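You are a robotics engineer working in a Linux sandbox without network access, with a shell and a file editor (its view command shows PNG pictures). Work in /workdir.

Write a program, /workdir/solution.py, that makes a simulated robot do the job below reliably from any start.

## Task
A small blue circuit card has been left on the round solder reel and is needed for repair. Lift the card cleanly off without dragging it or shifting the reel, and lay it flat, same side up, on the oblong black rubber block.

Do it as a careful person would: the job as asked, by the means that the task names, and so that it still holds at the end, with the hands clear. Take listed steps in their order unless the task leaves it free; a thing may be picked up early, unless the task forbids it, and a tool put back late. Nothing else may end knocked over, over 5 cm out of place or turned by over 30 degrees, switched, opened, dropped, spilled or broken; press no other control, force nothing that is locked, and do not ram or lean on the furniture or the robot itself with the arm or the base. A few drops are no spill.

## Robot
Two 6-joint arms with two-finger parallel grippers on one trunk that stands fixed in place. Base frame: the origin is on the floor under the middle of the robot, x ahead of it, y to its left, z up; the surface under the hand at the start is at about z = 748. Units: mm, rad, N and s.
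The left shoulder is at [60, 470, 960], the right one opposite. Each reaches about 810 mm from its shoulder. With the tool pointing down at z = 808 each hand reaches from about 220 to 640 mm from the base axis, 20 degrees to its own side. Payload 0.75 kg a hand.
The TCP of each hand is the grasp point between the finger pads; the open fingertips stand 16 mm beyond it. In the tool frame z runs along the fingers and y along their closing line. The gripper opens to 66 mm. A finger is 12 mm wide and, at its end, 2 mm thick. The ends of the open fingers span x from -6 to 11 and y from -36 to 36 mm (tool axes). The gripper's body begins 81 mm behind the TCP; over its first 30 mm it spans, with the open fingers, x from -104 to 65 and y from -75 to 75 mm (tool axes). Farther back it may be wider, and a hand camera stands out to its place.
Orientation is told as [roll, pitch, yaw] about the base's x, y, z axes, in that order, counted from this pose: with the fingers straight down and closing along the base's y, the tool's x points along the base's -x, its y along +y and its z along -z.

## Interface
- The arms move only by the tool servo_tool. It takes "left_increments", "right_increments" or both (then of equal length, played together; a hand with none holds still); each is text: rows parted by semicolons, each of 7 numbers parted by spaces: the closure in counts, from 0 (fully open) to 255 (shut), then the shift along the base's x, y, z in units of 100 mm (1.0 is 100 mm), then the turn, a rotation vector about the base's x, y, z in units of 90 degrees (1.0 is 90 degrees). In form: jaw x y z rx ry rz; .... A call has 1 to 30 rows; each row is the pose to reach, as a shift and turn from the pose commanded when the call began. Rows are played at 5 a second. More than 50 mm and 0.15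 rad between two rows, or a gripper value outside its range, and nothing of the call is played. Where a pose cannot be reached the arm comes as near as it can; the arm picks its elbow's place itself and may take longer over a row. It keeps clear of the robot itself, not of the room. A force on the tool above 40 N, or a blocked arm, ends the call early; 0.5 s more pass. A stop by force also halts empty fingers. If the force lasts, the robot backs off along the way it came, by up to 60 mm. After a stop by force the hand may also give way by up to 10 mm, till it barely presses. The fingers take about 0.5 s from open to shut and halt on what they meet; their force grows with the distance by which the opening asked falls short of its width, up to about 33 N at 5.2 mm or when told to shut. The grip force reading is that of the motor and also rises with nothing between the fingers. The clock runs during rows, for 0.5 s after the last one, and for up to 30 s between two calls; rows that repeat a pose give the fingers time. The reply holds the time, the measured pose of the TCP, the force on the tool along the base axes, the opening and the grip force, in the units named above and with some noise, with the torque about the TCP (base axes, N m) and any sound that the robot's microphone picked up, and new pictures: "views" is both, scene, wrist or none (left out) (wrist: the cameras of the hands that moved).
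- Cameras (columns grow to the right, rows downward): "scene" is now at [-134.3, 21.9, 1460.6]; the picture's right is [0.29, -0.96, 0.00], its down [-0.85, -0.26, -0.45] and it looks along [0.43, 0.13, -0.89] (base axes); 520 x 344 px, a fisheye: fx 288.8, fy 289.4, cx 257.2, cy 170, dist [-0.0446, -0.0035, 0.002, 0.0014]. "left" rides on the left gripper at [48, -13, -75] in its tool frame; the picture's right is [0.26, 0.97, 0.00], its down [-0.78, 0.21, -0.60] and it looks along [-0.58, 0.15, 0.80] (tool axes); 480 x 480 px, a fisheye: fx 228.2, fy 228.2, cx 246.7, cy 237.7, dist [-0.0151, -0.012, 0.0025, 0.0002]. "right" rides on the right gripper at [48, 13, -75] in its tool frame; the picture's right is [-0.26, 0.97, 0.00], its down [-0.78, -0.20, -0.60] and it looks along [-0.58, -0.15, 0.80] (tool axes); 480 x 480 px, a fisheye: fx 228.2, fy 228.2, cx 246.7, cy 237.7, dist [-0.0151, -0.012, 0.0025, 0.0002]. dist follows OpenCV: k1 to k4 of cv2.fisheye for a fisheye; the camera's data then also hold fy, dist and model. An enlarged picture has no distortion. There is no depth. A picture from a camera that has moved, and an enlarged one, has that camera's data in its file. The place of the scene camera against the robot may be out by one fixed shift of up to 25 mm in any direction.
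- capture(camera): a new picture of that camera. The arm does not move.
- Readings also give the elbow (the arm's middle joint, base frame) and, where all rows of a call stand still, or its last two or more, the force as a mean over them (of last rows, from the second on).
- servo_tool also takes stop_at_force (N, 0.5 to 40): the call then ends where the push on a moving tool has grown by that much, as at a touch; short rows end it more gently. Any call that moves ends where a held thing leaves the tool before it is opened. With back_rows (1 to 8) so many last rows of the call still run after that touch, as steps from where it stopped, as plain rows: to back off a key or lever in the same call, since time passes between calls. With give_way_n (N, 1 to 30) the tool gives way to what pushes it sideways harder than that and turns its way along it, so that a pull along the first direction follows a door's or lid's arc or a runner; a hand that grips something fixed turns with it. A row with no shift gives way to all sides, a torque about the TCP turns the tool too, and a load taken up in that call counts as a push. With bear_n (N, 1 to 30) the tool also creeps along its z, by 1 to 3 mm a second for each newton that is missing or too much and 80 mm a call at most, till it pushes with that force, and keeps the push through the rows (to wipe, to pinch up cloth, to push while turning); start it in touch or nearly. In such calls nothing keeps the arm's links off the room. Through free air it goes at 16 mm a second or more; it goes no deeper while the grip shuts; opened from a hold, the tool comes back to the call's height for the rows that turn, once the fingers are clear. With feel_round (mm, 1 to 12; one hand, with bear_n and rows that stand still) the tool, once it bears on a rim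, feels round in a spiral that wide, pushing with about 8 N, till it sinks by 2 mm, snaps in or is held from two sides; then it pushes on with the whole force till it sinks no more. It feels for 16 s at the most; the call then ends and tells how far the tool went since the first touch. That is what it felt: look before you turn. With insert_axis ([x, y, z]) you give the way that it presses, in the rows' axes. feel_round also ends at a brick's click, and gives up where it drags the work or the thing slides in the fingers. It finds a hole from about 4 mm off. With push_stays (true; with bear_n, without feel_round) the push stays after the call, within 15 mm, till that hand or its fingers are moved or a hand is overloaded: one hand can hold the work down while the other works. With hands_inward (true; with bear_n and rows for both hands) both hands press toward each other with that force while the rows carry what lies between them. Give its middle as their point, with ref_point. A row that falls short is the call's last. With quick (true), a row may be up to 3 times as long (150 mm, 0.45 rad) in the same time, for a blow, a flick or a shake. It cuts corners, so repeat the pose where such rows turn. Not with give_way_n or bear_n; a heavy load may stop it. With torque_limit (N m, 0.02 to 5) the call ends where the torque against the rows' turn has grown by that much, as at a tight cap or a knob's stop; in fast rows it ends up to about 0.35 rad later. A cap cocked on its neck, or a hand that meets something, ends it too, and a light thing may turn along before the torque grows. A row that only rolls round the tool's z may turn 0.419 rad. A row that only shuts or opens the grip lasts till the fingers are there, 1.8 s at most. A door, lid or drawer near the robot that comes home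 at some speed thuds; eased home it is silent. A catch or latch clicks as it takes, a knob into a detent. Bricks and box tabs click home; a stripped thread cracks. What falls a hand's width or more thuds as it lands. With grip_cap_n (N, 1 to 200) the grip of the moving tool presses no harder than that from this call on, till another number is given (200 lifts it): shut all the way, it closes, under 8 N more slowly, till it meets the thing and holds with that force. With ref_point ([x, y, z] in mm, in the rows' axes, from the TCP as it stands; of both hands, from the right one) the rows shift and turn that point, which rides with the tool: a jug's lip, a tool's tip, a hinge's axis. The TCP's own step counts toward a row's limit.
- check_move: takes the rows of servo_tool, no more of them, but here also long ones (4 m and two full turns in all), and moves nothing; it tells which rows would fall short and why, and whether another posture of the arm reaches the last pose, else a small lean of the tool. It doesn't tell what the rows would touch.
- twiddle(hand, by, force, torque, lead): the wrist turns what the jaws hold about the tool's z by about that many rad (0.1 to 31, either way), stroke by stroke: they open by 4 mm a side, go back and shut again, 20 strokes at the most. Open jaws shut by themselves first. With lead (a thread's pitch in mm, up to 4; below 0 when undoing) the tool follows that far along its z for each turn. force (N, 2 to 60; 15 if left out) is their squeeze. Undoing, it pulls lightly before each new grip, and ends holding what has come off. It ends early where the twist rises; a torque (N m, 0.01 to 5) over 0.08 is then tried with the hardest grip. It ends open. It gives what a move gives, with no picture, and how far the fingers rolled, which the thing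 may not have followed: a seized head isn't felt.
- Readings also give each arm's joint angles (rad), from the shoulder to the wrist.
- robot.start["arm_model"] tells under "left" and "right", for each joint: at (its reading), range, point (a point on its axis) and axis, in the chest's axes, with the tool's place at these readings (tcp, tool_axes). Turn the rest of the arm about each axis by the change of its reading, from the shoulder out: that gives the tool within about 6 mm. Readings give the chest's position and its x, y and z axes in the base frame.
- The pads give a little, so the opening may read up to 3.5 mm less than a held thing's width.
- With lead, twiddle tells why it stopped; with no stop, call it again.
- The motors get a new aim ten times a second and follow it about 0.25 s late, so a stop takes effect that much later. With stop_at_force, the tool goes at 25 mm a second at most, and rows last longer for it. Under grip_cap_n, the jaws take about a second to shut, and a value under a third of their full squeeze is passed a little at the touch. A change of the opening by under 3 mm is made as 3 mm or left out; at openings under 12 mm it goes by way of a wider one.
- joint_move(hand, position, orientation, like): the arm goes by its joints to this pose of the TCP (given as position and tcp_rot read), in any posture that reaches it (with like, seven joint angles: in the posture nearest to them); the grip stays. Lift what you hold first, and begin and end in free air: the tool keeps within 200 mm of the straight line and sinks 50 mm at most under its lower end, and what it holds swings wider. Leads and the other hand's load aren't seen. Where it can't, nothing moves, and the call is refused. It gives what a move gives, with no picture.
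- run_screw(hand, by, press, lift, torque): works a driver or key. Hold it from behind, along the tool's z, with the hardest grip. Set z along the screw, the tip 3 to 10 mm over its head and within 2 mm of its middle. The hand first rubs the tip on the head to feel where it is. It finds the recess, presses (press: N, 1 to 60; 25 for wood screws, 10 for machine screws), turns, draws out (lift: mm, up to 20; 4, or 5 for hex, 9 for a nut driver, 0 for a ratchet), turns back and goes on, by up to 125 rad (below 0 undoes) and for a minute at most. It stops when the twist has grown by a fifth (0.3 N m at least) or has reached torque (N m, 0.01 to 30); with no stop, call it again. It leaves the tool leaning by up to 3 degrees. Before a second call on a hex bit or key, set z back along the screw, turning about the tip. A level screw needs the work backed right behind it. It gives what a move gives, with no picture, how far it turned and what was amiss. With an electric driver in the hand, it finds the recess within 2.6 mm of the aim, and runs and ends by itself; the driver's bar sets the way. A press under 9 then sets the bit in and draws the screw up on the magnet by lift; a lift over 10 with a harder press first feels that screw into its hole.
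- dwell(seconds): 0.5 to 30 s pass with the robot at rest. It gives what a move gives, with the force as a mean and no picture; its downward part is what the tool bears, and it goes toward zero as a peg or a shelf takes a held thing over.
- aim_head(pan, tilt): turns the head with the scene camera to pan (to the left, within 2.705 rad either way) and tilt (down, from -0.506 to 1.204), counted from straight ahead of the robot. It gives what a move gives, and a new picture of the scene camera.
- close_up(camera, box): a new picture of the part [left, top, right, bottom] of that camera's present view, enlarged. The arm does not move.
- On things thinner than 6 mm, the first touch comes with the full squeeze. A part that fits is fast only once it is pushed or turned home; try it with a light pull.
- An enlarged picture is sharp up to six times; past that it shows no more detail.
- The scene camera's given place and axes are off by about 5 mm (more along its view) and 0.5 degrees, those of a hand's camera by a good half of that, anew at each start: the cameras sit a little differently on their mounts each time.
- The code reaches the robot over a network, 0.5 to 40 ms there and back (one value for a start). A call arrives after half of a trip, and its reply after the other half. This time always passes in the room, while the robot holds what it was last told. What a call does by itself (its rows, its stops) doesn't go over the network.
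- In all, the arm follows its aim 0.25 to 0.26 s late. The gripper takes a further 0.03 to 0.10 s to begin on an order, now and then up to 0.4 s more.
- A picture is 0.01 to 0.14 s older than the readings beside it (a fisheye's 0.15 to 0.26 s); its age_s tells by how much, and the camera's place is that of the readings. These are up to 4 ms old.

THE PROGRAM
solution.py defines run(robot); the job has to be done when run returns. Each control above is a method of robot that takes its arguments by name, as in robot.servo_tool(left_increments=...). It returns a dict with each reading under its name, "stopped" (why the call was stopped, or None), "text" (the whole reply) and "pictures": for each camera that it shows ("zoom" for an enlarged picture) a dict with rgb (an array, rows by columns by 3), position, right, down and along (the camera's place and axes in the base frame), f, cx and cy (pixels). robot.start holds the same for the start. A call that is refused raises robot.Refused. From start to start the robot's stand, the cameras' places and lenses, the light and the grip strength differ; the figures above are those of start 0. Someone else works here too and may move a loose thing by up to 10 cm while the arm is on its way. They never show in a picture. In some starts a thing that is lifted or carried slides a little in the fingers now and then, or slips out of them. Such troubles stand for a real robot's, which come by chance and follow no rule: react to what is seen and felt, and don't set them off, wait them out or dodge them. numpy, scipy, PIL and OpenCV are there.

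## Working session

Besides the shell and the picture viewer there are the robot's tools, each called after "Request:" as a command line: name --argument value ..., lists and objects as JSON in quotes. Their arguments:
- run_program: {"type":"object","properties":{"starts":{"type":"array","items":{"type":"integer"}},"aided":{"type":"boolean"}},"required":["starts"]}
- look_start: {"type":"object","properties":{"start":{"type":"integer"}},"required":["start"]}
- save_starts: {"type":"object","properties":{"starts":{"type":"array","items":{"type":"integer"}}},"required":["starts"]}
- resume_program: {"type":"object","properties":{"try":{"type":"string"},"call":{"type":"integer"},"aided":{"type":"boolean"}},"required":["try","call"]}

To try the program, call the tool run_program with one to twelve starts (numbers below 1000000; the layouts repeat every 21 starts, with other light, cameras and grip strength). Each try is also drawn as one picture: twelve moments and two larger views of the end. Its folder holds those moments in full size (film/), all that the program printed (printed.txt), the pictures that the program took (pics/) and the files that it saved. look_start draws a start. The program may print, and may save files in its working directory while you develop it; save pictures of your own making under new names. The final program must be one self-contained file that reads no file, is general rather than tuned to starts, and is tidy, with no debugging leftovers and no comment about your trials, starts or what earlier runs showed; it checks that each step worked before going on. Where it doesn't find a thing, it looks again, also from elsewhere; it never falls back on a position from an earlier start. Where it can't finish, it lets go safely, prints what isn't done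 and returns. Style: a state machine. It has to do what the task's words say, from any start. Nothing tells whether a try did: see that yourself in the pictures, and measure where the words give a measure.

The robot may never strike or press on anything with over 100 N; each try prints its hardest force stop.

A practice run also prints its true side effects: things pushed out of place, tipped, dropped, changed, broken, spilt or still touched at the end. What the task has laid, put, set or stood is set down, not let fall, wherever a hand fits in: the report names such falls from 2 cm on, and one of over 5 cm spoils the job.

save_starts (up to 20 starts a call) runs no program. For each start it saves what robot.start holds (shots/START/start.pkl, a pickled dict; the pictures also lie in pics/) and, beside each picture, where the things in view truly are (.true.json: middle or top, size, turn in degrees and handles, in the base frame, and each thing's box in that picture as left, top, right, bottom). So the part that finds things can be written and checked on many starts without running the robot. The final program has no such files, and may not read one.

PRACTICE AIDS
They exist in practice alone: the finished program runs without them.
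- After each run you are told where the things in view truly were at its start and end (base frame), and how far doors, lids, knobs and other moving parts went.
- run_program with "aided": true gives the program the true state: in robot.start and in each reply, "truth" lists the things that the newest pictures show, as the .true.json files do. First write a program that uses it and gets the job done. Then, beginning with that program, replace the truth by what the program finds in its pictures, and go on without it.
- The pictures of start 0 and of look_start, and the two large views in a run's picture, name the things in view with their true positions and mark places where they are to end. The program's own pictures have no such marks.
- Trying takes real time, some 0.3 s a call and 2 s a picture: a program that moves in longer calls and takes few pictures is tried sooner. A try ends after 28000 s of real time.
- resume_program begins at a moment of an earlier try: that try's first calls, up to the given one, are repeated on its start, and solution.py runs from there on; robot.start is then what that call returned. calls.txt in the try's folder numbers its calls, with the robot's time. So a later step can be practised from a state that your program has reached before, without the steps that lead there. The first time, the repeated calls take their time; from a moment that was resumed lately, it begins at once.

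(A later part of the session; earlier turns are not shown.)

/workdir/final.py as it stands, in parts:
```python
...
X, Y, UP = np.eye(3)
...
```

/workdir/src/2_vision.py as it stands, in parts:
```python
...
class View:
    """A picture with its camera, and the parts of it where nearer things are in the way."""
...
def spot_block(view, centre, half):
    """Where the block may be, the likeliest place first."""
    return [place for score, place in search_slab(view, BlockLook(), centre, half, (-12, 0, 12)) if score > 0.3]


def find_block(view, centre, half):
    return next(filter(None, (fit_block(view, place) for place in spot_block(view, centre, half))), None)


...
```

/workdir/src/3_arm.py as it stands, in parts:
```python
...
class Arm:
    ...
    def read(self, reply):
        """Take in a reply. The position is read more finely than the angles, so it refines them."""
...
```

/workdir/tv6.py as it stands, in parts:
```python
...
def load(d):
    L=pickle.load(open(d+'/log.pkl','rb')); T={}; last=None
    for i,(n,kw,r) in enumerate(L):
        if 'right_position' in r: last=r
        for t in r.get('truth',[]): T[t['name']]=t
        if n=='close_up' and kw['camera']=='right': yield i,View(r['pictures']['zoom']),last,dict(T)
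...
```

```bash
cd /workdir && cat > sd.py <<'E'
import pickle,glob,re,numpy as np,os
moved={'021':{40:0,41:0,42:1,43:1.4,44:0,45:1.4,47:1.4,48:0,49:1.4,50:0,51:0},'022':{41:0,46:1.4,47:2.8,49:1,52:2.2,53:0,54:0,55:1,56:0,58:1.4},'018':{13:1.4,14:1.4,15:1.4,16:1,17:1.4,18:0,19:1.4,20:0,21:1.4,22:1.4,23:1.4}}
rows=[]
for p,m in moved.items():
  for s,mv in m.items():
   try:
    d='runs/%s_start%d'%(p,s); tr=open(d+'/trace.txt').read(); L=pickle.load(open(d+'/log.pkl','rb'))
    seg=tr[tr.rindex('\nLOWER'):]; low,rel=seg.split('\nRELEASE')[:2]
    steps=re.findall(r'   (\d+) t=\S+ want \[(.*?)\] got \[(.*?)\]',low); gaps=[x.split()[-1] for x in re.findall(r'both \w+ card in block \[(.*?)\]',low)]
    B=re.findall(r' B \[(.*?)\] slope (\S+)',low)[-1]; j=re.search(r'jaws 42 moved \[(.*?)\]',rel).group(1).split()[-1]
    i=int(steps[-1][0])
    rows.append((mv,d[5:],'gaps',gaps[-3:],'last want/got',steps[-1][1].split()[-1],steps[-1][2].split()[-1],'Bz',B[0].split()[-1],'slope',B[1],'drop at open',j,'Fz',[L[k][2]['right_force'][2] for k in (i-2,i)]))
   except Exception as e: print(d,e)
for r in sorted(rows): print(*r)
E
python3 sd.py
```

```text
0 018_start18 gaps ['4.7', '6.8', '1.6'] last want/got -3.0 -5.0 Bz -5.7 slope 1.1 drop at open 0.1 Fz [-1.8, -1.3]
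0 018_start20 gaps ['13.5', '14.9', '1.3'] last want/got -10.9 -13.3 Bz -5.9 slope 1.8 drop at open -0.2 Fz [-0.8, 0.0]
0 021_start40 gaps ['11.9', '2.9', '1.2'] last want/got -1.9 -1.7 Bz -5.4 slope 1.0 drop at open 0.3 Fz [-2.1, -1.2]
0 021_start41 gaps ['13.4', '2.6', '2.6'] last want/got -1.6 0.0 Bz -6.1 slope 2.2 drop at open 0.2 Fz [-2.9, -0.3]
0 021_start44 gaps ['7.9', '1.4'] last want/got -3.9 -6.8 Bz -3.8 slope 1.6 drop at open 0.4 Fz [-1.0, -2.7]
0 021_start48 gaps ['9.9', '10.4', '1.7'] last want/got -6.4 -9.1 Bz -5.6 slope 1.9 drop at open 2.9 Fz [-1.8, -3.3]
0 021_start50 gaps ['16.3', '11.0', '1.5'] last want/got -7.0 -9.3 Bz -5.4 slope 1.2 drop at open 0.1 Fz [-1.8, -2.0]
0 021_start51 gaps ['13.0', '3.2', '3.9'] last want/got -2.2 1.7 Bz -4.2 slope 1.0 drop at open 0.1 Fz [-1.5, -0.4]
0 022_start41 gaps ['13.1', '5.6', '0.7'] last want/got -3.0 -5.1 Bz -3.3 slope 1.0 drop at open -0.3 Fz [-1.4, -1.8]
0 022_start53 gaps ['11.3', '5.2', '1.8'] last want/got -3.0 -3.8 Bz -5.2 slope 1.3 drop at open 0.3 Fz [-3.1, -3.3]
0 022_start54 gaps ['9.9', '3.7', '1.9'] last want/got -2.7 -2.1 Bz -4.8 slope 1.2 drop at open 0.0 Fz [-2.1, -1.0]
0 022_start56 gaps ['11.1', '9.7', '1.6'] last want/got -5.7 -8.3 Bz -4.6 slope 0.9 drop at open 1.7 Fz [-0.6, -1.7]
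1 018_start16 gaps ['13.9', '2.6', '1.7'] last want/got -1.6 -1.0 Bz -3.7 slope 0.9 drop at open -0.2 Fz [-1.0, -0.9]
1 021_start42 gaps ['11.4', '1.0'] last want/got -7.4 -10.5 Bz -3.8 slope 0.5 drop at open -1.1 Fz [-0.9, -1.4]
1 022_start49 gaps ['9.6', '3.4', '1.3'] last want/got -2.4 -0.9 Bz -5.7 slope 1.0 drop at open 0.7 Fz [-0.1, -0.2]
1 022_start55 gaps ['10.3', '4.8', '1.3'] last want/got -3.0 -3.3 Bz -6.4 slope 1.4 drop at open -0.5 Fz [-1.3, -1.3]
1.4 018_start13 gaps ['7.5', '2.8', '0.9'] last want/got -1.8 -1.8 Bz -5.4 slope 1.2 drop at open 0.2 Fz [-1.8, -1.3]
1.4 018_start14 gaps ['10.3', '4.1', '1.2'] last want/got -3.0 -3.1 Bz -5.0 slope 0.9 drop at open -0.3 Fz [-0.9, -1.3]
1.4 018_start15 gaps ['11.0', '4.8', '1.2'] last want/got -3.0 -2.7 Bz -5.9 slope 0.5 drop at open 0.5 Fz [-0.9, -3.0]
1.4 018_start17 gaps ['10.6', '3.6', '0.6'] last want/got -2.6 -3.1 Bz -5.0 slope 0.2 drop at open 0.3 Fz [-1.0, 2.8]
1.4 018_start19 gaps ['3.9', '2.1', '1.2'] last want/got -1.1 -0.8 Bz -6.6 slope 0.6 drop at open 0.4 Fz [0.4, 0.1]
1.4 018_start21 gaps ['13.0', '2.3', '1.0'] last want/got -1.3 -0.8 Bz -4.3 slope 0.3 drop at open 0.8 Fz [-2.1, -2.0]
1.4 018_start22 gaps ['8.1', '2.8', '0.4'] last want/got -1.8 -1.6 Bz -5.5 slope 1.2 drop at open -1.4 Fz [-1.9, -1.3]
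1.4 018_start23 gaps ['7.7', '2.8', '0.8'] last want/got -1.8 -2.7 Bz -5.0 slope 0.5 drop at open 0.0 Fz [-0.7, -2.5]
1.4 021_start43 gaps ['14.1', '4.4', '0.6'] last want/got -3.0 -4.4 Bz -5.4 slope 0.7 drop at open -1.3 Fz [-0.1, -2.4]
1.4 021_start45 gaps ['13.6', '11.4', '0.9'] last want/got -7.4 -10.7 Bz -4.3 slope 0.4 drop at open -0.1 Fz [-1.5, 0.1]
1.4 021_start47 gaps ['9.7', '4.4', '1.7'] last want/got -3.0 -3.6 Bz -0.9 slope 0.7 drop at open 0.1 Fz [-0.5, -1.8]
1.4 021_start49 gaps ['15.5', '3.5', '1.4'] last want/got -2.5 -3.1 Bz -3.8 slope 0.4 drop at open -0.3 Fz [-0.3, -3.0]
1.4 022_start46 gaps ['12.4', '2.7', '2.6'] last want/got -1.7 -0.2 Bz -5.8 slope 1.7 drop at open 0.3 Fz [-1.8, 0.2]
1.4 022_start58 gaps ['5.7', '3.4', '1.3'] last want/got -2.4 -2.0 Bz -3.6 slope 0.9 drop at open 0.0 Fz [-2.3, -2.3]
2.2 022_start52 gaps ['2.2', '3.4', '0.6'] last want/got -2.4 -2.7 Bz -7.1 slope 1.8 drop at open 0.3 Fz [-1.1, -1.6]
2.8 022_start47 gaps ['11.0', '2.7', '4.8'] last want/got -1.7 1.3 Bz -1.1 slope 0.1 drop at open -1.0 Fz [-2.4, 0.5]
```

```bash
cd /workdir && cat > sv.py <<'E'
exec(open('fv.py').read())
import glob,multiprocessing as mp,time
WORK_AREA=np.array([430.,20,775])
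def one(d):
    L=pickle.load(open(d+'/log.pkl','rb'))
    r=[r for nm,k,r in L if nm=='close_up' and k['camera']=='scene'][0]
    v=View(r['pictures']['zoom']); t=time.time()
    S=spot_block(v,WORK_AREA-UP*10,220); b=find_block(v,WORK_AREA-UP*10,220)
    return d[5:],len(S),np.round(S[0].p),None if b is None else np.round(b.p),round(time.time()-t,1)
if __name__=='__main__':
    with mp.Pool(2) as P:
        R=P.map(one,[d for p in ('018','021') for d in sorted(glob.glob('runs/%s_*'%p))])
    for x in R: print(*x)
E
python3 sv.py
```

```text
018_start13 1 [373.  92. 753.] [373.  92. 756.] 2.5
018_start14 1 [339. 136. 753.] [337. 136. 760.] 2.5
018_start15 1 [344.  91. 753.] [342.  91. 760.] 2.5
018_start16 1 [355. 127. 765.] [353. 126. 772.] 2.5
018_start17 1 [358.  72. 753.] [371.  74. 734.] 2.4
018_start18 1 [371.  67. 753.] [360.  66. 772.] 2.5
018_start19 1 [347.  91. 753.] [347.  90. 758.] 2.4
018_start20 1 [329.  60. 753.] [326.  60. 761.] 2.4
018_start21 1 [412.  81. 765.] [407.  80. 776.] 2.3
018_start22 1 [353. 117. 753.] [371. 124. 725.] 2.5
018_start23 1 [344.  63. 765.] [348.  64. 762.] 2.5
018_start24 1 [376.  84. 753.] [377.  85. 754.] 2.5
021_start40 1 [354.  81. 753.] [353.  80. 758.] 2.2
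021_start41 1 [357.  83. 753.] [355.  83. 760.] 2.3
021_start42 1 [411.  93. 753.] [426.  95. 734.] 2.6
021_start43 1 [356. 139. 753.] [349. 137. 766.] 2.3
021_start44 1 [341.  76. 765.] [333.  75. 781.] 2.5
021_start45 1 [401.  63. 753.] [392.  62. 768.] 2.6
021_start46 1 [363. 133. 765.] [360. 133. 772.] 2.5
021_start47 1 [355.  61. 753.] [352.  59. 762.] 2.2
021_start48 1 [413.  85. 765.] [413.  84. 768.] 2.2
021_start49 1 [325. 133. 765.] [317. 131. 780.] 2.4
021_start50 1 [338.  71. 777.] [336.  71. 785.] 2.2
021_start51 1 [387.  77. 753.] None 2.0
```

```bash
cd /workdir && cat build.sh && wc -l src/*.py && cat src/4_job.py
```

```text
#!/bin/bash
cd /workdir
cat src/1_geometry.py src/2_vision.py src/3_arm.py src/4_job.py > final.py
if [ "$1" = final ]; then cp final.py solution.py; else cat final.py src/debug.py $1 > solution.py; fi
python3 -m py_compile solution.py && wc -l solution.py
  164 src/1_geometry.py
  333 src/2_vision.py
  240 src/3_arm.py
  376 src/4_job.py
   55 src/debug.py
   23 src/exp1.py
   18 src/exp2.py
   40 src/exp3.py
 1249 total
# ----------------------------------------------------------------------------------------- job

WORK_AREA = np.array([430.0, 20.0, 775.0])    # the middle of the bench top that the hand can reach
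HEAD_VIEWS = ((0.0, 0.85), (0.25, 0.95), (-0.25, 0.75))
HIGH = 1120.0                                 # a height at which the hands are out of the way
VIEW_LEAN = np.radians(25)
LEANS = np.radians(np.arange(18, 33.1, 1.5))
GRIP_OPENING = 42.0
GRIP_FORCE = 10.0
DEEP_GRIP = 4.5                               # of the fingertips below an overhanging card
SHALLOW_GRIP = 1.2                            # where something may lie under them
REEL_CLEARANCE = 2.0
CARRY_HEIGHT = 15.0
REACH_TO_SPARE = 10.0                         # since the block's place is known only roughly before the grip
MOST_OFF_CENTRE = 6


class State(Enum):
    SURVEY = auto()
    FIND_CARD = auto()
    MEASURE = auto()
    APPROACH = auto()
    GRIP = auto()
    LIFT = auto()
    FIND_BLOCK = auto()
    CARRY = auto()
    LOWER = auto()
    RELEASE = auto()
    VERIFY = auto()
    RETREAT = auto()
    RECOVER = auto()
    GIVE_UP = auto()
    DONE = auto()


class Job:
    """One method for each state; each does its step, checks it and names the next state."""
    MOST_VISITS = 7

    def __init__(self, robot):
        self.robot, self.hand = robot, Hand(robot)
        self.visits = Counter()
        self.card = self.block = self.reel = None    # where they were last seen
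        self.on_reel = self.overhangs = False
        self.parts_up = None                         # which side of the card was up at first
        self.hold = None                             # the fingers, in the card's frame
        self.off_centre = 0                          # how far short of the block's middle the card is to lie
        self.trouble = "the card was not seen to lie flat on the rubber block"
        self.lead = None                             # where to seek the card

    def run(self):
        state = State.SURVEY
        while state is not State.DONE:
            self.visits[state] += 1
            if self.visits[state] > self.MOST_VISITS:
                state = State.GIVE_UP
            try:
                state = getattr(self, state.name.lower())()
            except (Halted, self.robot.Refused) as reason:
                print(f"{state.name} was halted: {reason}")
                state = State.RECOVER

    # -- moving

    def outward(self, slab):
        return slab.facing(slab.p - self.hand.chain.shoulder)

    def viewpoint(self, place, height):
        """The tool's pose for looking down on a place, as near to over it as the arm reaches."""
        fingers = Pose.flat(place.p + UP * height, place.yaw) @ leaning_fingers(VIEW_LEAN, 18, 0)
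        return self.hand.within_reach(self.hand.tool_for(fingers), height + 30)

    def rise(self, height, step=10):
        self.hand.go(self.hand.tool.moved(UP * height), step)

    def break_contact(self):
        """Lift the hand cleanly by a few mm."""
        risen = 0
        for _ in range(6):
            risen += self.hand.raise_by_shoulder(10 - risen)
            if risen > 4:
                return
        raise Halted("the hand does not rise")

    def bring_card(self, card, step):
        self.hand.go(self.hand.tool_for(card @ self.hold), step)

    def goal(self, short=0.0):
        """The card's pose on the middle of the block, or so many mm short of it."""
        return self.block @ Pose.flat([-short, 0, CARD.thickness])

    def gap(self):
        return self.card.p[2] - self.goal().p[2]

    def holding(self):
        return self.hand.closure == 255 and -4 < self.hand.opening - CARD.width < 2

    def lies_on_block(self):
        offset = abs(self.goal().inv()(self.card.p))
        return all(offset < [14, 7, 5]) and self.card.slope < np.radians(8)

    # -- seeing

    def see_card(self, leeway=50):
        """Measure the card anew near where it was. Gives the view, or None if it isn't there."""
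        view = self.hand.look(self.card(CARD.corners(leeway - 28)))
        card = find_card(view, self.card.p, leeway, last=self.card)
        if card is None:
            return None
        self.card = self.outward(card)
        return view

    def see_card_from_afar(self, place):
        card = find_card(self.hand.look(Pose.flat(place)(CARD.corners(85))), place, 120)
        if card:
            self.card = self.outward(card)
        return card is not None

    def see_held(self, points):
        """A view of the points with the held card masked; it also shows if the card has slid."""
        view, felt = self.hand.look(points), self.hand.fingers @ self.hold.inv()
        self.card = (find_card(view, felt.p, 40, last=felt) or felt).facing(felt.R[:, 0])
        self.hold = self.card.inv() @ self.hand.fingers
        view.hide(self.card(CARD.corners(0.7)))
        return view

    def see_block(self):
        """Seek the block in the whole wrist picture, then measure it in an enlarged one."""
        def look(points=None):
            view = self.hand.look(points)
            view.hide(self.card(CARD.corners(0.7)))
            return view

        for place in spot_block(look(), self.block.p, 150):
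            block = find_block(look(place(BLOCK.corners(25))), place.p, 60)
            if block:
                self.block = self.outward(block)
                return True
        return False

    def see_block_below(self):
        """Follow the block while the held card hides most of it."""
        both = np.vstack([self.block(BLOCK.corners(12)), (self.hand.fingers @ self.hold.inv())(CARD.corners(8))])
        block = track_block(self.see_held(both), self.block)
        self.block = block or self.block
        return block is not None

    # -- holding

    def clearance(self, hold):
        """The room between the reel and the fingers as they close, counted up to what is wanted."""
        if self.reel is None:
            return REEL_CLEARANCE
        points = finger_points((CARD.width, GRIP_OPENING), (1, -1), np.arange(0, 35, 0.5))
        return min(distance_from_reel((self.card @ hold)(points), self.reel), REEL_CLEARANCE)

    def plan_hold(self, depth):
        """The hold nearest the card's middle that clears the reel, with the least lean that is in reach."""
        ends = (self.card, self.hand.drawn_in(self.goal(), -REACH_TO_SPARE))
        places = [end.moved(UP * height) for end in ends for height in (0, CARRY_HEIGHT)]
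        for lean in LEANS:
            alongs = sorted(np.arange(-18, 19 + depth, 0.25), key=abs)
            hold = max((leaning_fingers(lean, along, depth) for along in alongs), key=self.clearance)
            if all(self.hand.reaches(self.hand.tool_for(place @ hold)) for place in places):
                break
        return hold

    def line_up(self, height, tolerance, tries):
        """Steer the fingers to that height over their hold, looking again after each step."""
        planned = self.card
        for _ in range(tries):
            view = self.see_card()
            if not view or np.linalg.norm(self.card.p - planned.p) > 15:
                raise Halted("the card is not where it was")
            if self.on_reel:
                self.card = self.hand.level_by(view, self.card)
            fingers = (self.card @ self.hold).moved(UP * height)
            tip = fingers @ BACK_EDGE
            if self.hand.steer(fingers, tip if self.overhangs else Pose(self.card.R, tip.p), tolerance):
                return True
        return False

    # -- states

    def survey(self):
        """With both hands out of the way, note from the head what may be the card and the block."""
        hand = self.hand
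        climb = HIGH - hand.reply[f"{IDLE_HAND}_position"][2]
        ways = [np.r_[UP * climb * k / 6, 0, 0, 0] for k in range(1, 7)]
        self.robot.servo_tool(**{f"{IDLE_HAND}_increments": rows_text(0, ways)})
        hand.swing(hand.within_reach(hand.tool.moved(UP * (HIGH - hand.tool.p[2])), 300))
        pan, tilt = HEAD_VIEWS[(self.visits[State.SURVEY] - 1) % len(HEAD_VIEWS)]
        scene = View(self.robot.aim_head(pan=pan, tilt=tilt)["pictures"]["scene"])
        box = scene.box_round(WORK_AREA + np.array([[-190, 0, 0], [190, 0, 0], [0, -200, 0], [0, 200, 0]]))
        view = View(self.robot.close_up(camera="scene", box=box)["pictures"]["zoom"])
        self.lead = spot_card(view, WORK_AREA, 220)[0]
        self.block = self.outward(search_slab(view, BlockLook(), WORK_AREA - UP * 10, 220, step=2)[0][1])
        return State.FIND_CARD

    def find_card(self):
        """Make sure of the card from well above, and from several sides, since it may glare."""
        over = WORK_AREA + np.clip(self.lead - WORK_AREA, -60, 60)
        for aside in ([-20, -20, 0], [-80, -10, 0], [20, 20, 0]):
            self.hand.swing(self.viewpoint(Pose.flat(over + aside, np.pi / 2), 200))
            if (self.see_card_from_afar(self.lead)
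                    or any(map(self.see_card_from_afar, spot_card(self.hand.look(), WORK_AREA, 220)[:2]))):
                return State.MEASURE
        return State.SURVEY

    def measure(self):
        """From close by, measure the fingers, the card and what it lies on."""
        hand, parts_up = self.hand, None
        hand.go(self.viewpoint(self.card, 100))
        self.see_card(leeway=80)
        for height, aside in ((45, 0), (35, -10), (55, 15)):
            hand.go(self.viewpoint(self.card @ Pose.flat([0, aside, 0]), height), step=15)
            if not hand.calibrated:
                hand.calibrate()
            view = hand.calibrated and self.see_card()
            if not view:
                continue
            parts_up, reel = shows_parts(view, self.card), find_reel(view, self.card)
            self.on_reel = reel is not None
            if self.on_reel:
                self.card = hand.level_by(view, self.card)
                self.reel = self.card(reel)
            if self.on_reel or self.reel is not None and self.card.p[2] < self.reel[2] - 8:
                break
        if parts_up is None:
            return State.RECOVER
        if self.parts_up is None:
            self.parts_up = parts_up
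        if parts_up != self.parts_up or self.card.slope > np.radians(30):
            self.trouble = "the card has turned over or stands on edge, and is not on the rubber block"
            return State.GIVE_UP
        self.see_block()
        if np.linalg.norm(self.card.p - self.block.p) < 16 and self.visits[State.VERIFY] < self.visits[State.LIFT]:
            return State.VERIFY
        return State.APPROACH

    def approach(self):
        """Bring the fingers astride the card: well down where it overhangs, else barely below its edges."""
        self.hold = self.plan_hold(DEEP_GRIP)
        self.overhangs = self.on_reel and self.clearance(self.hold) > REEL_CLEARANCE / 2
        if not self.overhangs:
            self.hold = self.plan_hold(SHALLOW_GRIP)
        self.hand.set_jaws(GRIP_OPENING, grip_cap_n=GRIP_FORCE)
        self.bring_card(self.card.moved(UP * 24), step=10)
        if not self.line_up(10, [1.5, 1.2, 2.5, 0.025, 0.04, 0.025], tries=12):
            return State.RECOVER
        if self.overhangs:
            return State.GRIP if self.line_up(0, [1.1, 0.7, 1.9, 0.03, 0.06, 0.03], tries=12) else State.RECOVER
        self.line_up(0, [3, 2.5, 1.2, 0.04, 0.08, 0.06], tries=3)    # the ground may keep them from going so low
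        return State.GRIP

    def grip(self):
        hand = self.hand
        hand.set_jaws(CARD.width + 3.5)
        hand.set_jaws(0)
        if not self.holding() or not self.see_card():
            return State.RECOVER
        self.hold = self.card.inv() @ hand.fingers
        return State.LIFT

    def lift(self):
        lying = self.card
        self.break_contact()
        self.bring_card(lying.moved(UP * (CARRY_HEIGHT if self.on_reel else 2 * CARRY_HEIGHT)), step=4)
        self.see_held(lying(CARD.corners(22)))
        return State.FIND_BLOCK if self.holding() else State.RECOVER

    def find_block(self):
        """Carry the card level to where the whole block shows beyond it, and measure that."""
        for short, aside in ((80, 0), (80, -35), (120, 0)):
            stand_off = self.goal(short) @ Pose.flat([0, aside, 0])
            stand_off.p[2] = max(self.card.p[2], self.block.p[2] + 25)
            self.hand.go(self.hand.within_reach(self.hand.tool_for(stand_off @ self.hold), 60), step=15)
            self.see_held(stand_off(CARD.corners(22)))
            if not self.holding():
                return State.RECOVER
            if self.see_block():
                return State.CARRY
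        return State.FIND_BLOCK

    def carry(self):
        self.bring_card(self.goal(35).moved(UP * 20), step=12)
        if not self.see_block_below():
            return State.RECOVER
        self.off_centre = next((short for short in range(MOST_OFF_CENTRE)
                                if self.hand.reaches(self.hand.tool_for(self.goal(short) @ self.hold))),
                               MOST_OFF_CENTRE)
        self.bring_card(self.goal(self.off_centre).moved(self.hand.arc * 13), step=8)
        return State.LOWER

    def lower(self):
        """Line the card up over the block, then sink it by the shoulder till it all but touches."""
        hand = self.hand
        for _ in range(6):
            if not self.see_block_below() or not self.holding():
                return State.RECOVER
            above = self.goal(self.off_centre).moved(hand.arc * np.clip(self.gap(), 7, 13))
            if hand.steer(above @ self.hold, above, [3, 1.3, 3, 0.04, 0.04, 0.05]):
                break
        for _ in range(8):
            gap = self.gap()
            if gap < 2:
                return State.RELEASE
            sunk = -hand.raise_by_shoulder(-max(gap - 4, min(gap - 1, 3)))
            if not self.see_block_below() or not self.holding():
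                return State.RECOVER
            if gap < 3.5 and sunk < 0.5:
                return State.RELEASE
        return State.RECOVER

    def release(self):
        self.hand.set_jaws(GRIP_OPENING)
        self.break_contact()
        self.rise(20)
        self.hand.set_jaws(FULL_OPENING)
        return State.VERIFY

    def verify(self):
        for height, aside in ((None, 0), (45, -15), (60, 15)):
            if height:
                self.hand.go(self.viewpoint(self.goal() @ Pose.flat([0, aside, 0]), height), step=10)
            view = self.hand.look(self.block(BLOCK.corners(15)))
            card = find_card(view, self.goal().p, 60, last=self.card)
            if card:
                self.card, same_side_up = self.outward(card), shows_parts(view, card) == self.parts_up
                view.hide(card(CARD.corners(0.7)))
                block = track_block(view, self.block)
                self.block = block or self.block
                if block and same_side_up and self.lies_on_block():
                    return State.RETREAT
        return State.RECOVER

    def retreat(self):
        with suppress(Halted):
            self.hand.go(self.hand.within_reach(self.hand.tool.moved(UP * 100), 150), step=15)
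        print("The card lies flat on the block.")
        return State.DONE

    def recover(self):
        """Back off upward. Go on with the card if it is still held, else seek it again."""
        hand = self.hand
        if hand.closure == 255:
            self.card = hand.fingers @ self.hold.inv()
        if self.holding() and self.visits[State.LIFT]:
            self.rise(max(self.block.p[2] + 30 - self.card.p[2], 3), step=5)
            hand.swing(hand.tool.moved(UP * 3))
            self.card = hand.fingers @ self.hold.inv()
            return State.FIND_BLOCK
        hand.set_jaws(max(hand.opening, GRIP_OPENING))
        self.rise(40)
        hand.set_jaws(FULL_OPENING)
        if self.card is None:
            return State.SURVEY
        self.lead = np.r_[self.card.p[:2], WORK_AREA[2]]
        return State.FIND_CARD

    def give_up(self):
        """Set down what is held, and get clear."""
        hand = self.hand
        with suppress(Halted, self.robot.Refused):
            for _ in range(12 if self.holding() else 0):
                if hand.raise_by_shoulder(-6) > -1:
                    break
        with suppress(Halted, self.robot.Refused):
            hand.set_jaws(max(hand.opening, GRIP_OPENING))
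            self.rise(60)
        print(f"Not done: {self.trouble}.")
        return State.DONE


def run(robot):
    Job(robot).run()
```

```bash
cd /workdir && cat src/1_geometry.py src/3_arm.py
```

```text
"""Lift the blue circuit card off the solder reel and lay it flat on the black rubber block.

The right hand takes the card by its two long edges where it overhangs the reel. The arm is soft
and its readings are off, so every fine step is steered by the wrist camera, which sees the
fingers, the card and the block in one picture. Units are mm, rad and N.
"""
from collections import Counter
from contextlib import suppress
from dataclasses import dataclass
from enum import Enum, auto
from itertools import product

import cv2
import numpy as np
from scipy.spatial.transform import Rotation

# ------------------------------------------------------------------------------------ geometry

X, Y, UP = np.eye(3)


def unit(v):
    return v / np.linalg.norm(v, axis=-1, keepdims=True)


def turn(rotation_vector):
    return Rotation.from_rotvec(rotation_vector).as_matrix()


def turn_of(matrix):
    return Rotation.from_matrix(matrix).as_rotvec()


@dataclass
class Pose:
    """A frame: `a @ b` chains frames, `a(points)` maps points out of the frame."""
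    R: np.ndarray
    p: np.ndarray

    @staticmethod
    def from_axes(axes, position):
        u, _, v = np.linalg.svd(np.array(axes, float).T)
        return Pose(u @ v, np.array(position, float))

    @staticmethod
    def flat(position, yaw=0.0):
        return Pose(turn(UP * yaw), np.array(position, float))

    def __matmul__(self, other):
        return Pose(self.R @ other.R, self(other.p))

    def __call__(self, points):
        return np.asarray(points, float) @ self.R.T + self.p

    def inv(self):
        return Pose(self.R.T, -self.R.T @ self.p)

    def moved(self, shift, spin=(0, 0, 0)):
        """Shifted along and turned about the outer axes."""
        return Pose(turn(spin) @ self.R, self.p + shift)

    def way_to(self, other):
        """The shift and turn that lead to the other pose, as six numbers."""
        return np.r_[other.p - self.p, turn_of(other.R @ self.R.T)]

    def facing(self, direction):
        """The same slab, with its long axis counted the way of the direction."""
        return self if self.R[:, 0] @ direction >= 0 else self @ Pose.flat([0, 0, 0], np.pi)

    @property
    def yaw(self):
        return np.arctan2(self.R[1, 0], self.R[0, 0])

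    @property
    def slope(self):
        return np.arccos(np.clip(self.R[2, 2], -1, 1))


@dataclass
class Slab:
    """A flat oblong thing. Its frame is in the middle of its top, with x along its length."""
    length: float
    width: float
    thickness: float
    edge_radius: float
    corner_radius: float

    def corners(self, margin=0.0, z=0.0):
        return np.array([[i * (self.length / 2 + margin), j * (self.width / 2 + margin), z]
                         for i, j in product((1, -1), repeat=2)])

    def outline(self, eye):
        """The four sides as they stand out for an eye at that point."""
        half, radius = np.array([self.length, self.width]) / 2, self.edge_radius
        sides = []
        for axis, sign in product((0, 1), (1, -1)):
            outward, along = np.eye(3)[axis] * sign, np.eye(3)[1 - axis]
            flank_shows = eye @ outward > half[axis] - radius
            base = outward * (half[axis] - radius) + UP * (radius - self.thickness if flank_shows else -radius)
            normal = unit(np.cross(along, eye - base))
            normal *= np.sign(normal @ outward)
            span = half[1 - axis] - self.corner_radius
            steps = np.linspace(-span, span, int(2 * span) + 1)[:, None]
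            sides.append((base + radius * normal + steps * along, normal, along))
        return sides


CARD = Slab(49, 32, 1, 0, 2.5)
BLOCK = Slab(78, 28, 8, 2, 4)
REEL_RADIUS = 22.5
LABEL_RADIUS = 20.5

FULL_OPENING = 66.0
TIP_FRONT, TIP_BACK, TIP_Z = 8.0, -2.0, 16.0    # corners of a fingertip, in tool axes
BACK_FLARE = np.radians(20)                     # a finger widens by this angle behind its tip
BACK_EDGE = Pose(turn(Y * BACK_FLARE), np.array([TIP_BACK, 0, TIP_Z]))


def label_outline(_eye):
    """The rim of the reel's round label."""
    angles = np.arange(0, 2 * np.pi, 1 / LABEL_RADIUS)
    outward = np.stack([np.cos(angles), np.sin(angles), 0 * angles], 1)
    return [(LABEL_RADIUS * outward, outward, np.cross(UP, outward))]


def finger_outline(_eye):
    """The tip, back edge and front edge of each wide open finger, in tool axes."""
    sides = []
    for sign in (1, -1):
        y = sign * FULL_OPENING / 2
        for corner, along, steps, outward in (
                ([TIP_FRONT, y, TIP_Z], -X, np.arange(1, 9.1, 0.5), -sign * Y),
                ([TIP_BACK, y, TIP_Z], [-0.34, sign * 0.1, -0.94], np.arange(1, 23), -sign * Y),
                ([TIP_FRONT, y + sign * 1.5, TIP_Z], [0.17, sign * 0.42, -0.89], np.arange(1, 23), X)):
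            along = unit(np.array(along))
            sides.append((corner + steps[:, None] * along, outward, along))
    return sides


def finger_points(openings, sides, heights, margin=0.0):
    """Points round the fingers at those heights above their tips, in tool axes."""
    opening, side, height, across, through = np.meshgrid(openings, sides, heights, np.linspace(0, 1, 5), (0, 1))
    back, front = TIP_BACK - 0.36 * height - margin, TIP_FRONT + 0.19 * height + margin
    inner, outer = 0.1 * height - margin / 2, 1.5 + 0.48 * height + margin
    return np.stack([back + across * (front - back), side * (opening / 2 + inner + through * (outer - inner)),
                     TIP_Z - height], -1).reshape(-1, 3)


def distance_from_reel(points, reel):
    """How near the points come to the reel whose top has that middle; below 0 if any is inside it."""
    beyond = np.stack([np.hypot(*(points - reel)[:, :2].T) - REEL_RADIUS, points[:, 2] - reel[2]])
    return np.min(np.hypot(*np.maximum(beyond, 0)) + np.minimum(beyond.max(0), 0))


def leaning_fingers(lean, along, depth):
    """The fingers astride a card, in its frame, pointing down and by `lean` toward its +x end.

    The lowest corner of their tips is at x = along, and `depth` below the card's underside.
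    """
    cos, sin = np.cos(lean), np.sin(lean)
    axes = np.array([[cos, 0, sin], [0, -1, 0], [sin, 0, -cos]]).T
    return Pose(axes, np.array([along, 0, -CARD.thickness - depth]) - axes @ [TIP_BACK, 0, TIP_Z])


# ----------------------------------------------------------------------------------------- arm

HAND, IDLE_HAND = "right", "left"
FINGERS_DOWN = np.diag([-1.0, 1.0, -1.0])


class Halted(Exception):
    """A step cannot go on."""


def rows_text(closure, ways):
    return "; ".join(f"{closure} " + " ".join(f"{value:.5f}" for value in (*way[:3] / 100, *way[3:] / (np.pi / 2)))
                     for way in ways)


class Kinematics:
    """The chain of the six working joints, from the robot's own description."""
    LIMIT_MARGIN = 0.06
    LEAST_ELBOW_BEND = 0.74    # a straighter arm wavers, and reads forces that aren't there

    def __init__(self, start):
        model = start["arm_model"][HAND]
        chest = Pose.from_axes(start["chest axes"], start["chest position"])
        self.joints = [i for i, (low, high) in enumerate(model["range"]) if high > low]
        self.zero, points, axes, limits = (np.array(model[key], float)[self.joints]
                                           for key in ("at", "point", "axis", "range"))
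        self.points, self.axes = chest(points), unit(axes @ chest.R.T)
        self.tool = chest @ Pose.from_axes(model["tool_axes"], model["tcp"])
        self.low, self.high = limits[:, 0] + self.LIMIT_MARGIN, limits[:, 1] - self.LIMIT_MARGIN
        self.low[2] = self.LEAST_ELBOW_BEND
        self.shoulder = self.points[1]

    def forward(self, angles):
        """The tool's pose and Jacobian."""
        link, axes, points = Pose.flat([0, 0, 0]), [], []
        for axis, point, angle in zip(self.axes, self.points, angles - self.zero):
            axes.append(link.R @ axis)
            points.append(link(point))
            rotation = turn(axis * angle)
            link = link @ Pose(rotation, point - rotation @ point)
        tool = link @ self.tool
        return tool, np.hstack([np.cross(axes, tool.p - np.array(points)), axes]).T

    def inverse(self, goal, angles):
        """The joint angles for a tool pose, sought from the given ones, or None."""
        for _ in range(25):
            tool, jacobian = self.forward(angles)
            change = np.linalg.lstsq(jacobian, tool.way_to(goal), rcond=None)[0]
            angles = angles + change / max(1, abs(change).max() / 0.3)
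            angles[2] = max(angles[2], 0.1)
            if abs(change).max() < 1e-5:
                return angles
        return None


class Arm:
    """Moves the soft arm by its joints.

    A joint stands still until its command leads it by enough to overcome its load and friction.
    The lead for the load is learnt from each move; that for friction is given only while it moves.
    """
    PLAY = np.array([2, 22, 6, 3, 4, 2.5]) / 1000        # about half of each joint's dead band
    SCATTER = np.array([1.5, 4, 4, 2, 2, 2]) / 1000      # how exactly each joint can be set
    LEARNING = np.array([0.4, 0.7, 0.3, 0.3, 0.3, 0.3])
    SHOULDER = np.eye(6)[1]

    def __init__(self, robot):
        self.robot, self.chain = robot, Kinematics(robot.start)
        self.closure = 0
        self.read(robot.start)
        self.command, self.sag = self.angles.copy(), np.zeros(6)

    def read(self, reply):
        """Take in a reply. The position is read more finely than the angles, so it refines them."""
        angles = np.array(reply[f"{HAND}_joint angles"])[self.chain.joints]
        tool, jacobian = self.chain.forward(angles)
        self.angles = angles + np.linalg.pinv(jacobian[:3]) @ (reply[f"{HAND}_position"] - tool.p)
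        self.tool, self.jacobian = self.chain.forward(self.angles)
        self.opening = reply[f"{HAND}_opening"]
        self.reply = reply
        if reply.get("stopped"):
            self.command = self.angles + self.lead(self.SHOULDER)
            raise Halted(reply["stopped"])

    def lead(self, directions=0):
        return self.sag + directions * self.PLAY

    def angles_for(self, tool, near):
        angles = self.chain.inverse(tool, near)
        if angles is None:
            raise Halted("the pose is out of reach")
        return angles

    def swing(self, tool):
        """Move by the joints through free air. From then on the robot's own command is known exactly."""
        goal, like = self.angles_for(tool, self.angles), np.zeros(7)
        like[self.chain.joints] = command = goal + self.lead(np.sign(goal - self.angles))
        aim = self.chain.forward(command)[0]
        orientation = Rotation.from_matrix(aim.R @ FINGERS_DOWN).as_euler("xyz")
        self.read(self.robot.joint_move(hand=HAND, position=aim.p.tolist(), orientation=orientation.tolist(),
                                        like=like.tolist()))
        self.command = command
        self.sag += np.maximum(self.LEARNING, self.SHOULDER) * (goal - self.angles)

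    def play(self, commands, **options):
        """Send joint commands as rows, with more rows between where the steps are too long."""
        rows, last = [], self.command
        for command in commands:
            way = self.chain.forward(last)[0].way_to(self.chain.forward(command)[0])
            count = int(max(np.linalg.norm(way[:3]) / 45, np.linalg.norm(way[3:]) / 0.14)) + 1
            rows += list(np.linspace(last, command, count + 1)[1:])
            last = command
        for first in range(0, len(rows), 30):
            origin, batch = self.chain.forward(self.command)[0], rows[first:first + 30]
            text = rows_text(self.closure, [origin.way_to(self.chain.forward(row)[0]) for row in batch])
            self.read(self.robot.servo_tool(**{f"{HAND}_increments": text}, **options))
            self.command = batch[-1]

    def follow(self, path):
        """Run through joint angles, and learn from what each joint falls short by."""
        steps = np.diff([self.angles, *path], axis=0)
        directions = np.sign(steps) * (abs(steps) > 1e-4)
        commands = [angles + self.lead(direction) for angles, direction in zip(path, directions)]
        self.play([self.angles + self.lead(directions[0]), *commands, *[commands[-1]] * 3,
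                   *[path[-1] + self.lead()] * 2])
        self.sag += self.LEARNING * (path[-1] - self.angles)

    def reaches(self, tool):
        angles = self.chain.inverse(tool, self.angles)
        return angles is not None and all((self.chain.low < angles) & (angles < self.chain.high))

    def drawn_in(self, tool, distance):
        return tool.moved(unit((self.chain.shoulder - tool.p) * [1, 1, 0]) * distance)

    def within_reach(self, tool, farthest):
        """The pose, drawn level toward the shoulder as far as is needed; failing that, the present one."""
        return next(filter(self.reaches, (self.drawn_in(tool, way) for way in range(0, farthest, 6))), self.tool)

    def go(self, tool, step=25):
        """Move the tool along a straight line, by `step` mm a row."""
        way, path = self.tool.way_to(tool), [self.angles]
        count = int(max(np.linalg.norm(way[:3]) / step, np.linalg.norm(way[3:]) / 0.1)) + 1
        for share in np.arange(1, count + 1) / count:
            path.append(self.angles_for(self.tool.moved(way[:3] * share, way[3:] * share), path[-1]))
        self.follow(path[1:])

    def nudge(self, way, gauge):
        """Make a small move with the fewest joints that will do, since each adds its stick-slip.

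        The gauge turns a way into shares of what may be left of it.
        """
        wanted, effect = gauge @ way, gauge @ self.jacobian

        def plan(used):
            change = np.linalg.lstsq(effect * used, wanted, rcond=None)[0] * used
            left = effect @ change - wanted
            return abs(left).max() > 0.7, left @ left + np.sum((effect * used * self.SCATTER) ** 2), change

        plans = [plan(np.array(used)) for used in product((0, 1), repeat=6) if any(used)]
        change = min(plans, key=lambda entry: entry[:2])[2]
        count = int(np.linalg.norm(way[:3]) / 3) + 1
        self.follow([self.angles + change * (k + 1) / count for k in range(count)])

    @property
    def arc(self):
        """The tool's way for each mm that the shoulder alone lifts it."""
        return self.jacobian[:3] @ self.SHOULDER / (self.jacobian[2] @ self.SHOULDER)

    def raise_by_shoulder(self, height):
        """Lift or lower with one joint alone, so that no other can set off first and push sideways."""
        change, start = self.SHOULDER * height / (self.jacobian[2] @ self.SHOULDER), self.tool.p[2]
        self.follow([self.angles + change * share for share in (1 / 3, 2 / 3, 1)])
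        return self.tool.p[2] - start

    def set_jaws(self, opening, **options):
        self.closure = round(255 * (1 - opening / FULL_OPENING))
        self.play([self.command] * 2, **options)


class Hand(Arm):
    """The arm with its wrist camera, and what that has shown of the hand's true pose."""

    def __init__(self, robot):
        super().__init__(robot)
        self.lens = View(robot.start["pictures"][HAND])
        self.camera = self.tool.inv() @ self.lens.pose    # the camera, in the tool's frame as read
        self.mount = self.camera.inv()                    # the fingers, in the camera's frame
        self.tilt = Pose.flat([0, 0, 0])                  # how the hand is truly turned against its reading
        self.calibrated = False

    @property
    def fingers(self):
        return self.tool @ self.tilt @ self.camera @ self.mount

    def tool_for(self, fingers):
        return fingers @ (self.tilt @ self.camera @ self.mount).inv()

    def steer(self, fingers, frame, tolerance):
        """True if the fingers are at that pose, within a tolerance taken in the frame; else move them on."""
        way = self.tool.way_to(self.tool_for(fingers))
        lever = np.eye(6)
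        lever[:3, 3:] = np.cross(np.eye(3), frame.p - fingers.p).T
        gauge = np.kron(np.eye(2), frame.R.T) @ lever / np.array(tolerance)[:, None]
        if abs(gauge @ way).max() < 1:
            return True
        if np.linalg.norm(way[:3]) > 11:
            self.go(self.tool_for(fingers), step=5)
        else:
            self.nudge(way, gauge)
        return False

    def look(self, points=None):
        """A wrist picture with the fingers masked: enlarged round the points, or the whole of it."""
        if points is None:
            view = View(self.robot.capture(camera=HAND)["pictures"][HAND])
        else:
            self.lens.pose = self.tool @ self.tilt @ self.camera
            view = View(self.robot.close_up(camera=HAND, box=self.lens.box_round(points))["pictures"]["zoom"])
        self.camera = self.tool.inv() @ view.pose
        view.pose = self.tool @ self.tilt @ self.camera
        for side, height in product((1, -1), range(-1, 69, 10)) if self.calibrated else ():
            view.hide(self.fingers(finger_points(self.opening, side, (height, height + 10), margin=1.0)))
        return view

    def calibrate(self):
        """Measure where the wide open fingers are before the camera."""
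        view = self.look(self.fingers([[x, y, z] for x, y, z in product((-10, 20), (-48, 48), (0, 20))]))
        fingers = find_fingers(view, self.fingers)
        if fingers:
            self.mount, self.calibrated = view.pose.inv() @ fingers, True

    def level_by(self, view, thing):
        """Correct the hand's tilt, and the view, by a thing that lies level. Gives its corrected pose."""
        spin = turn(np.cross(thing.R[:, 2], UP))
        correction = Pose(spin, self.tool.p - spin @ self.tool.p)
        self.tilt = self.tool.inv() @ correction @ self.tool @ self.tilt
        view.pose = correction @ view.pose
        return correction @ thing
```

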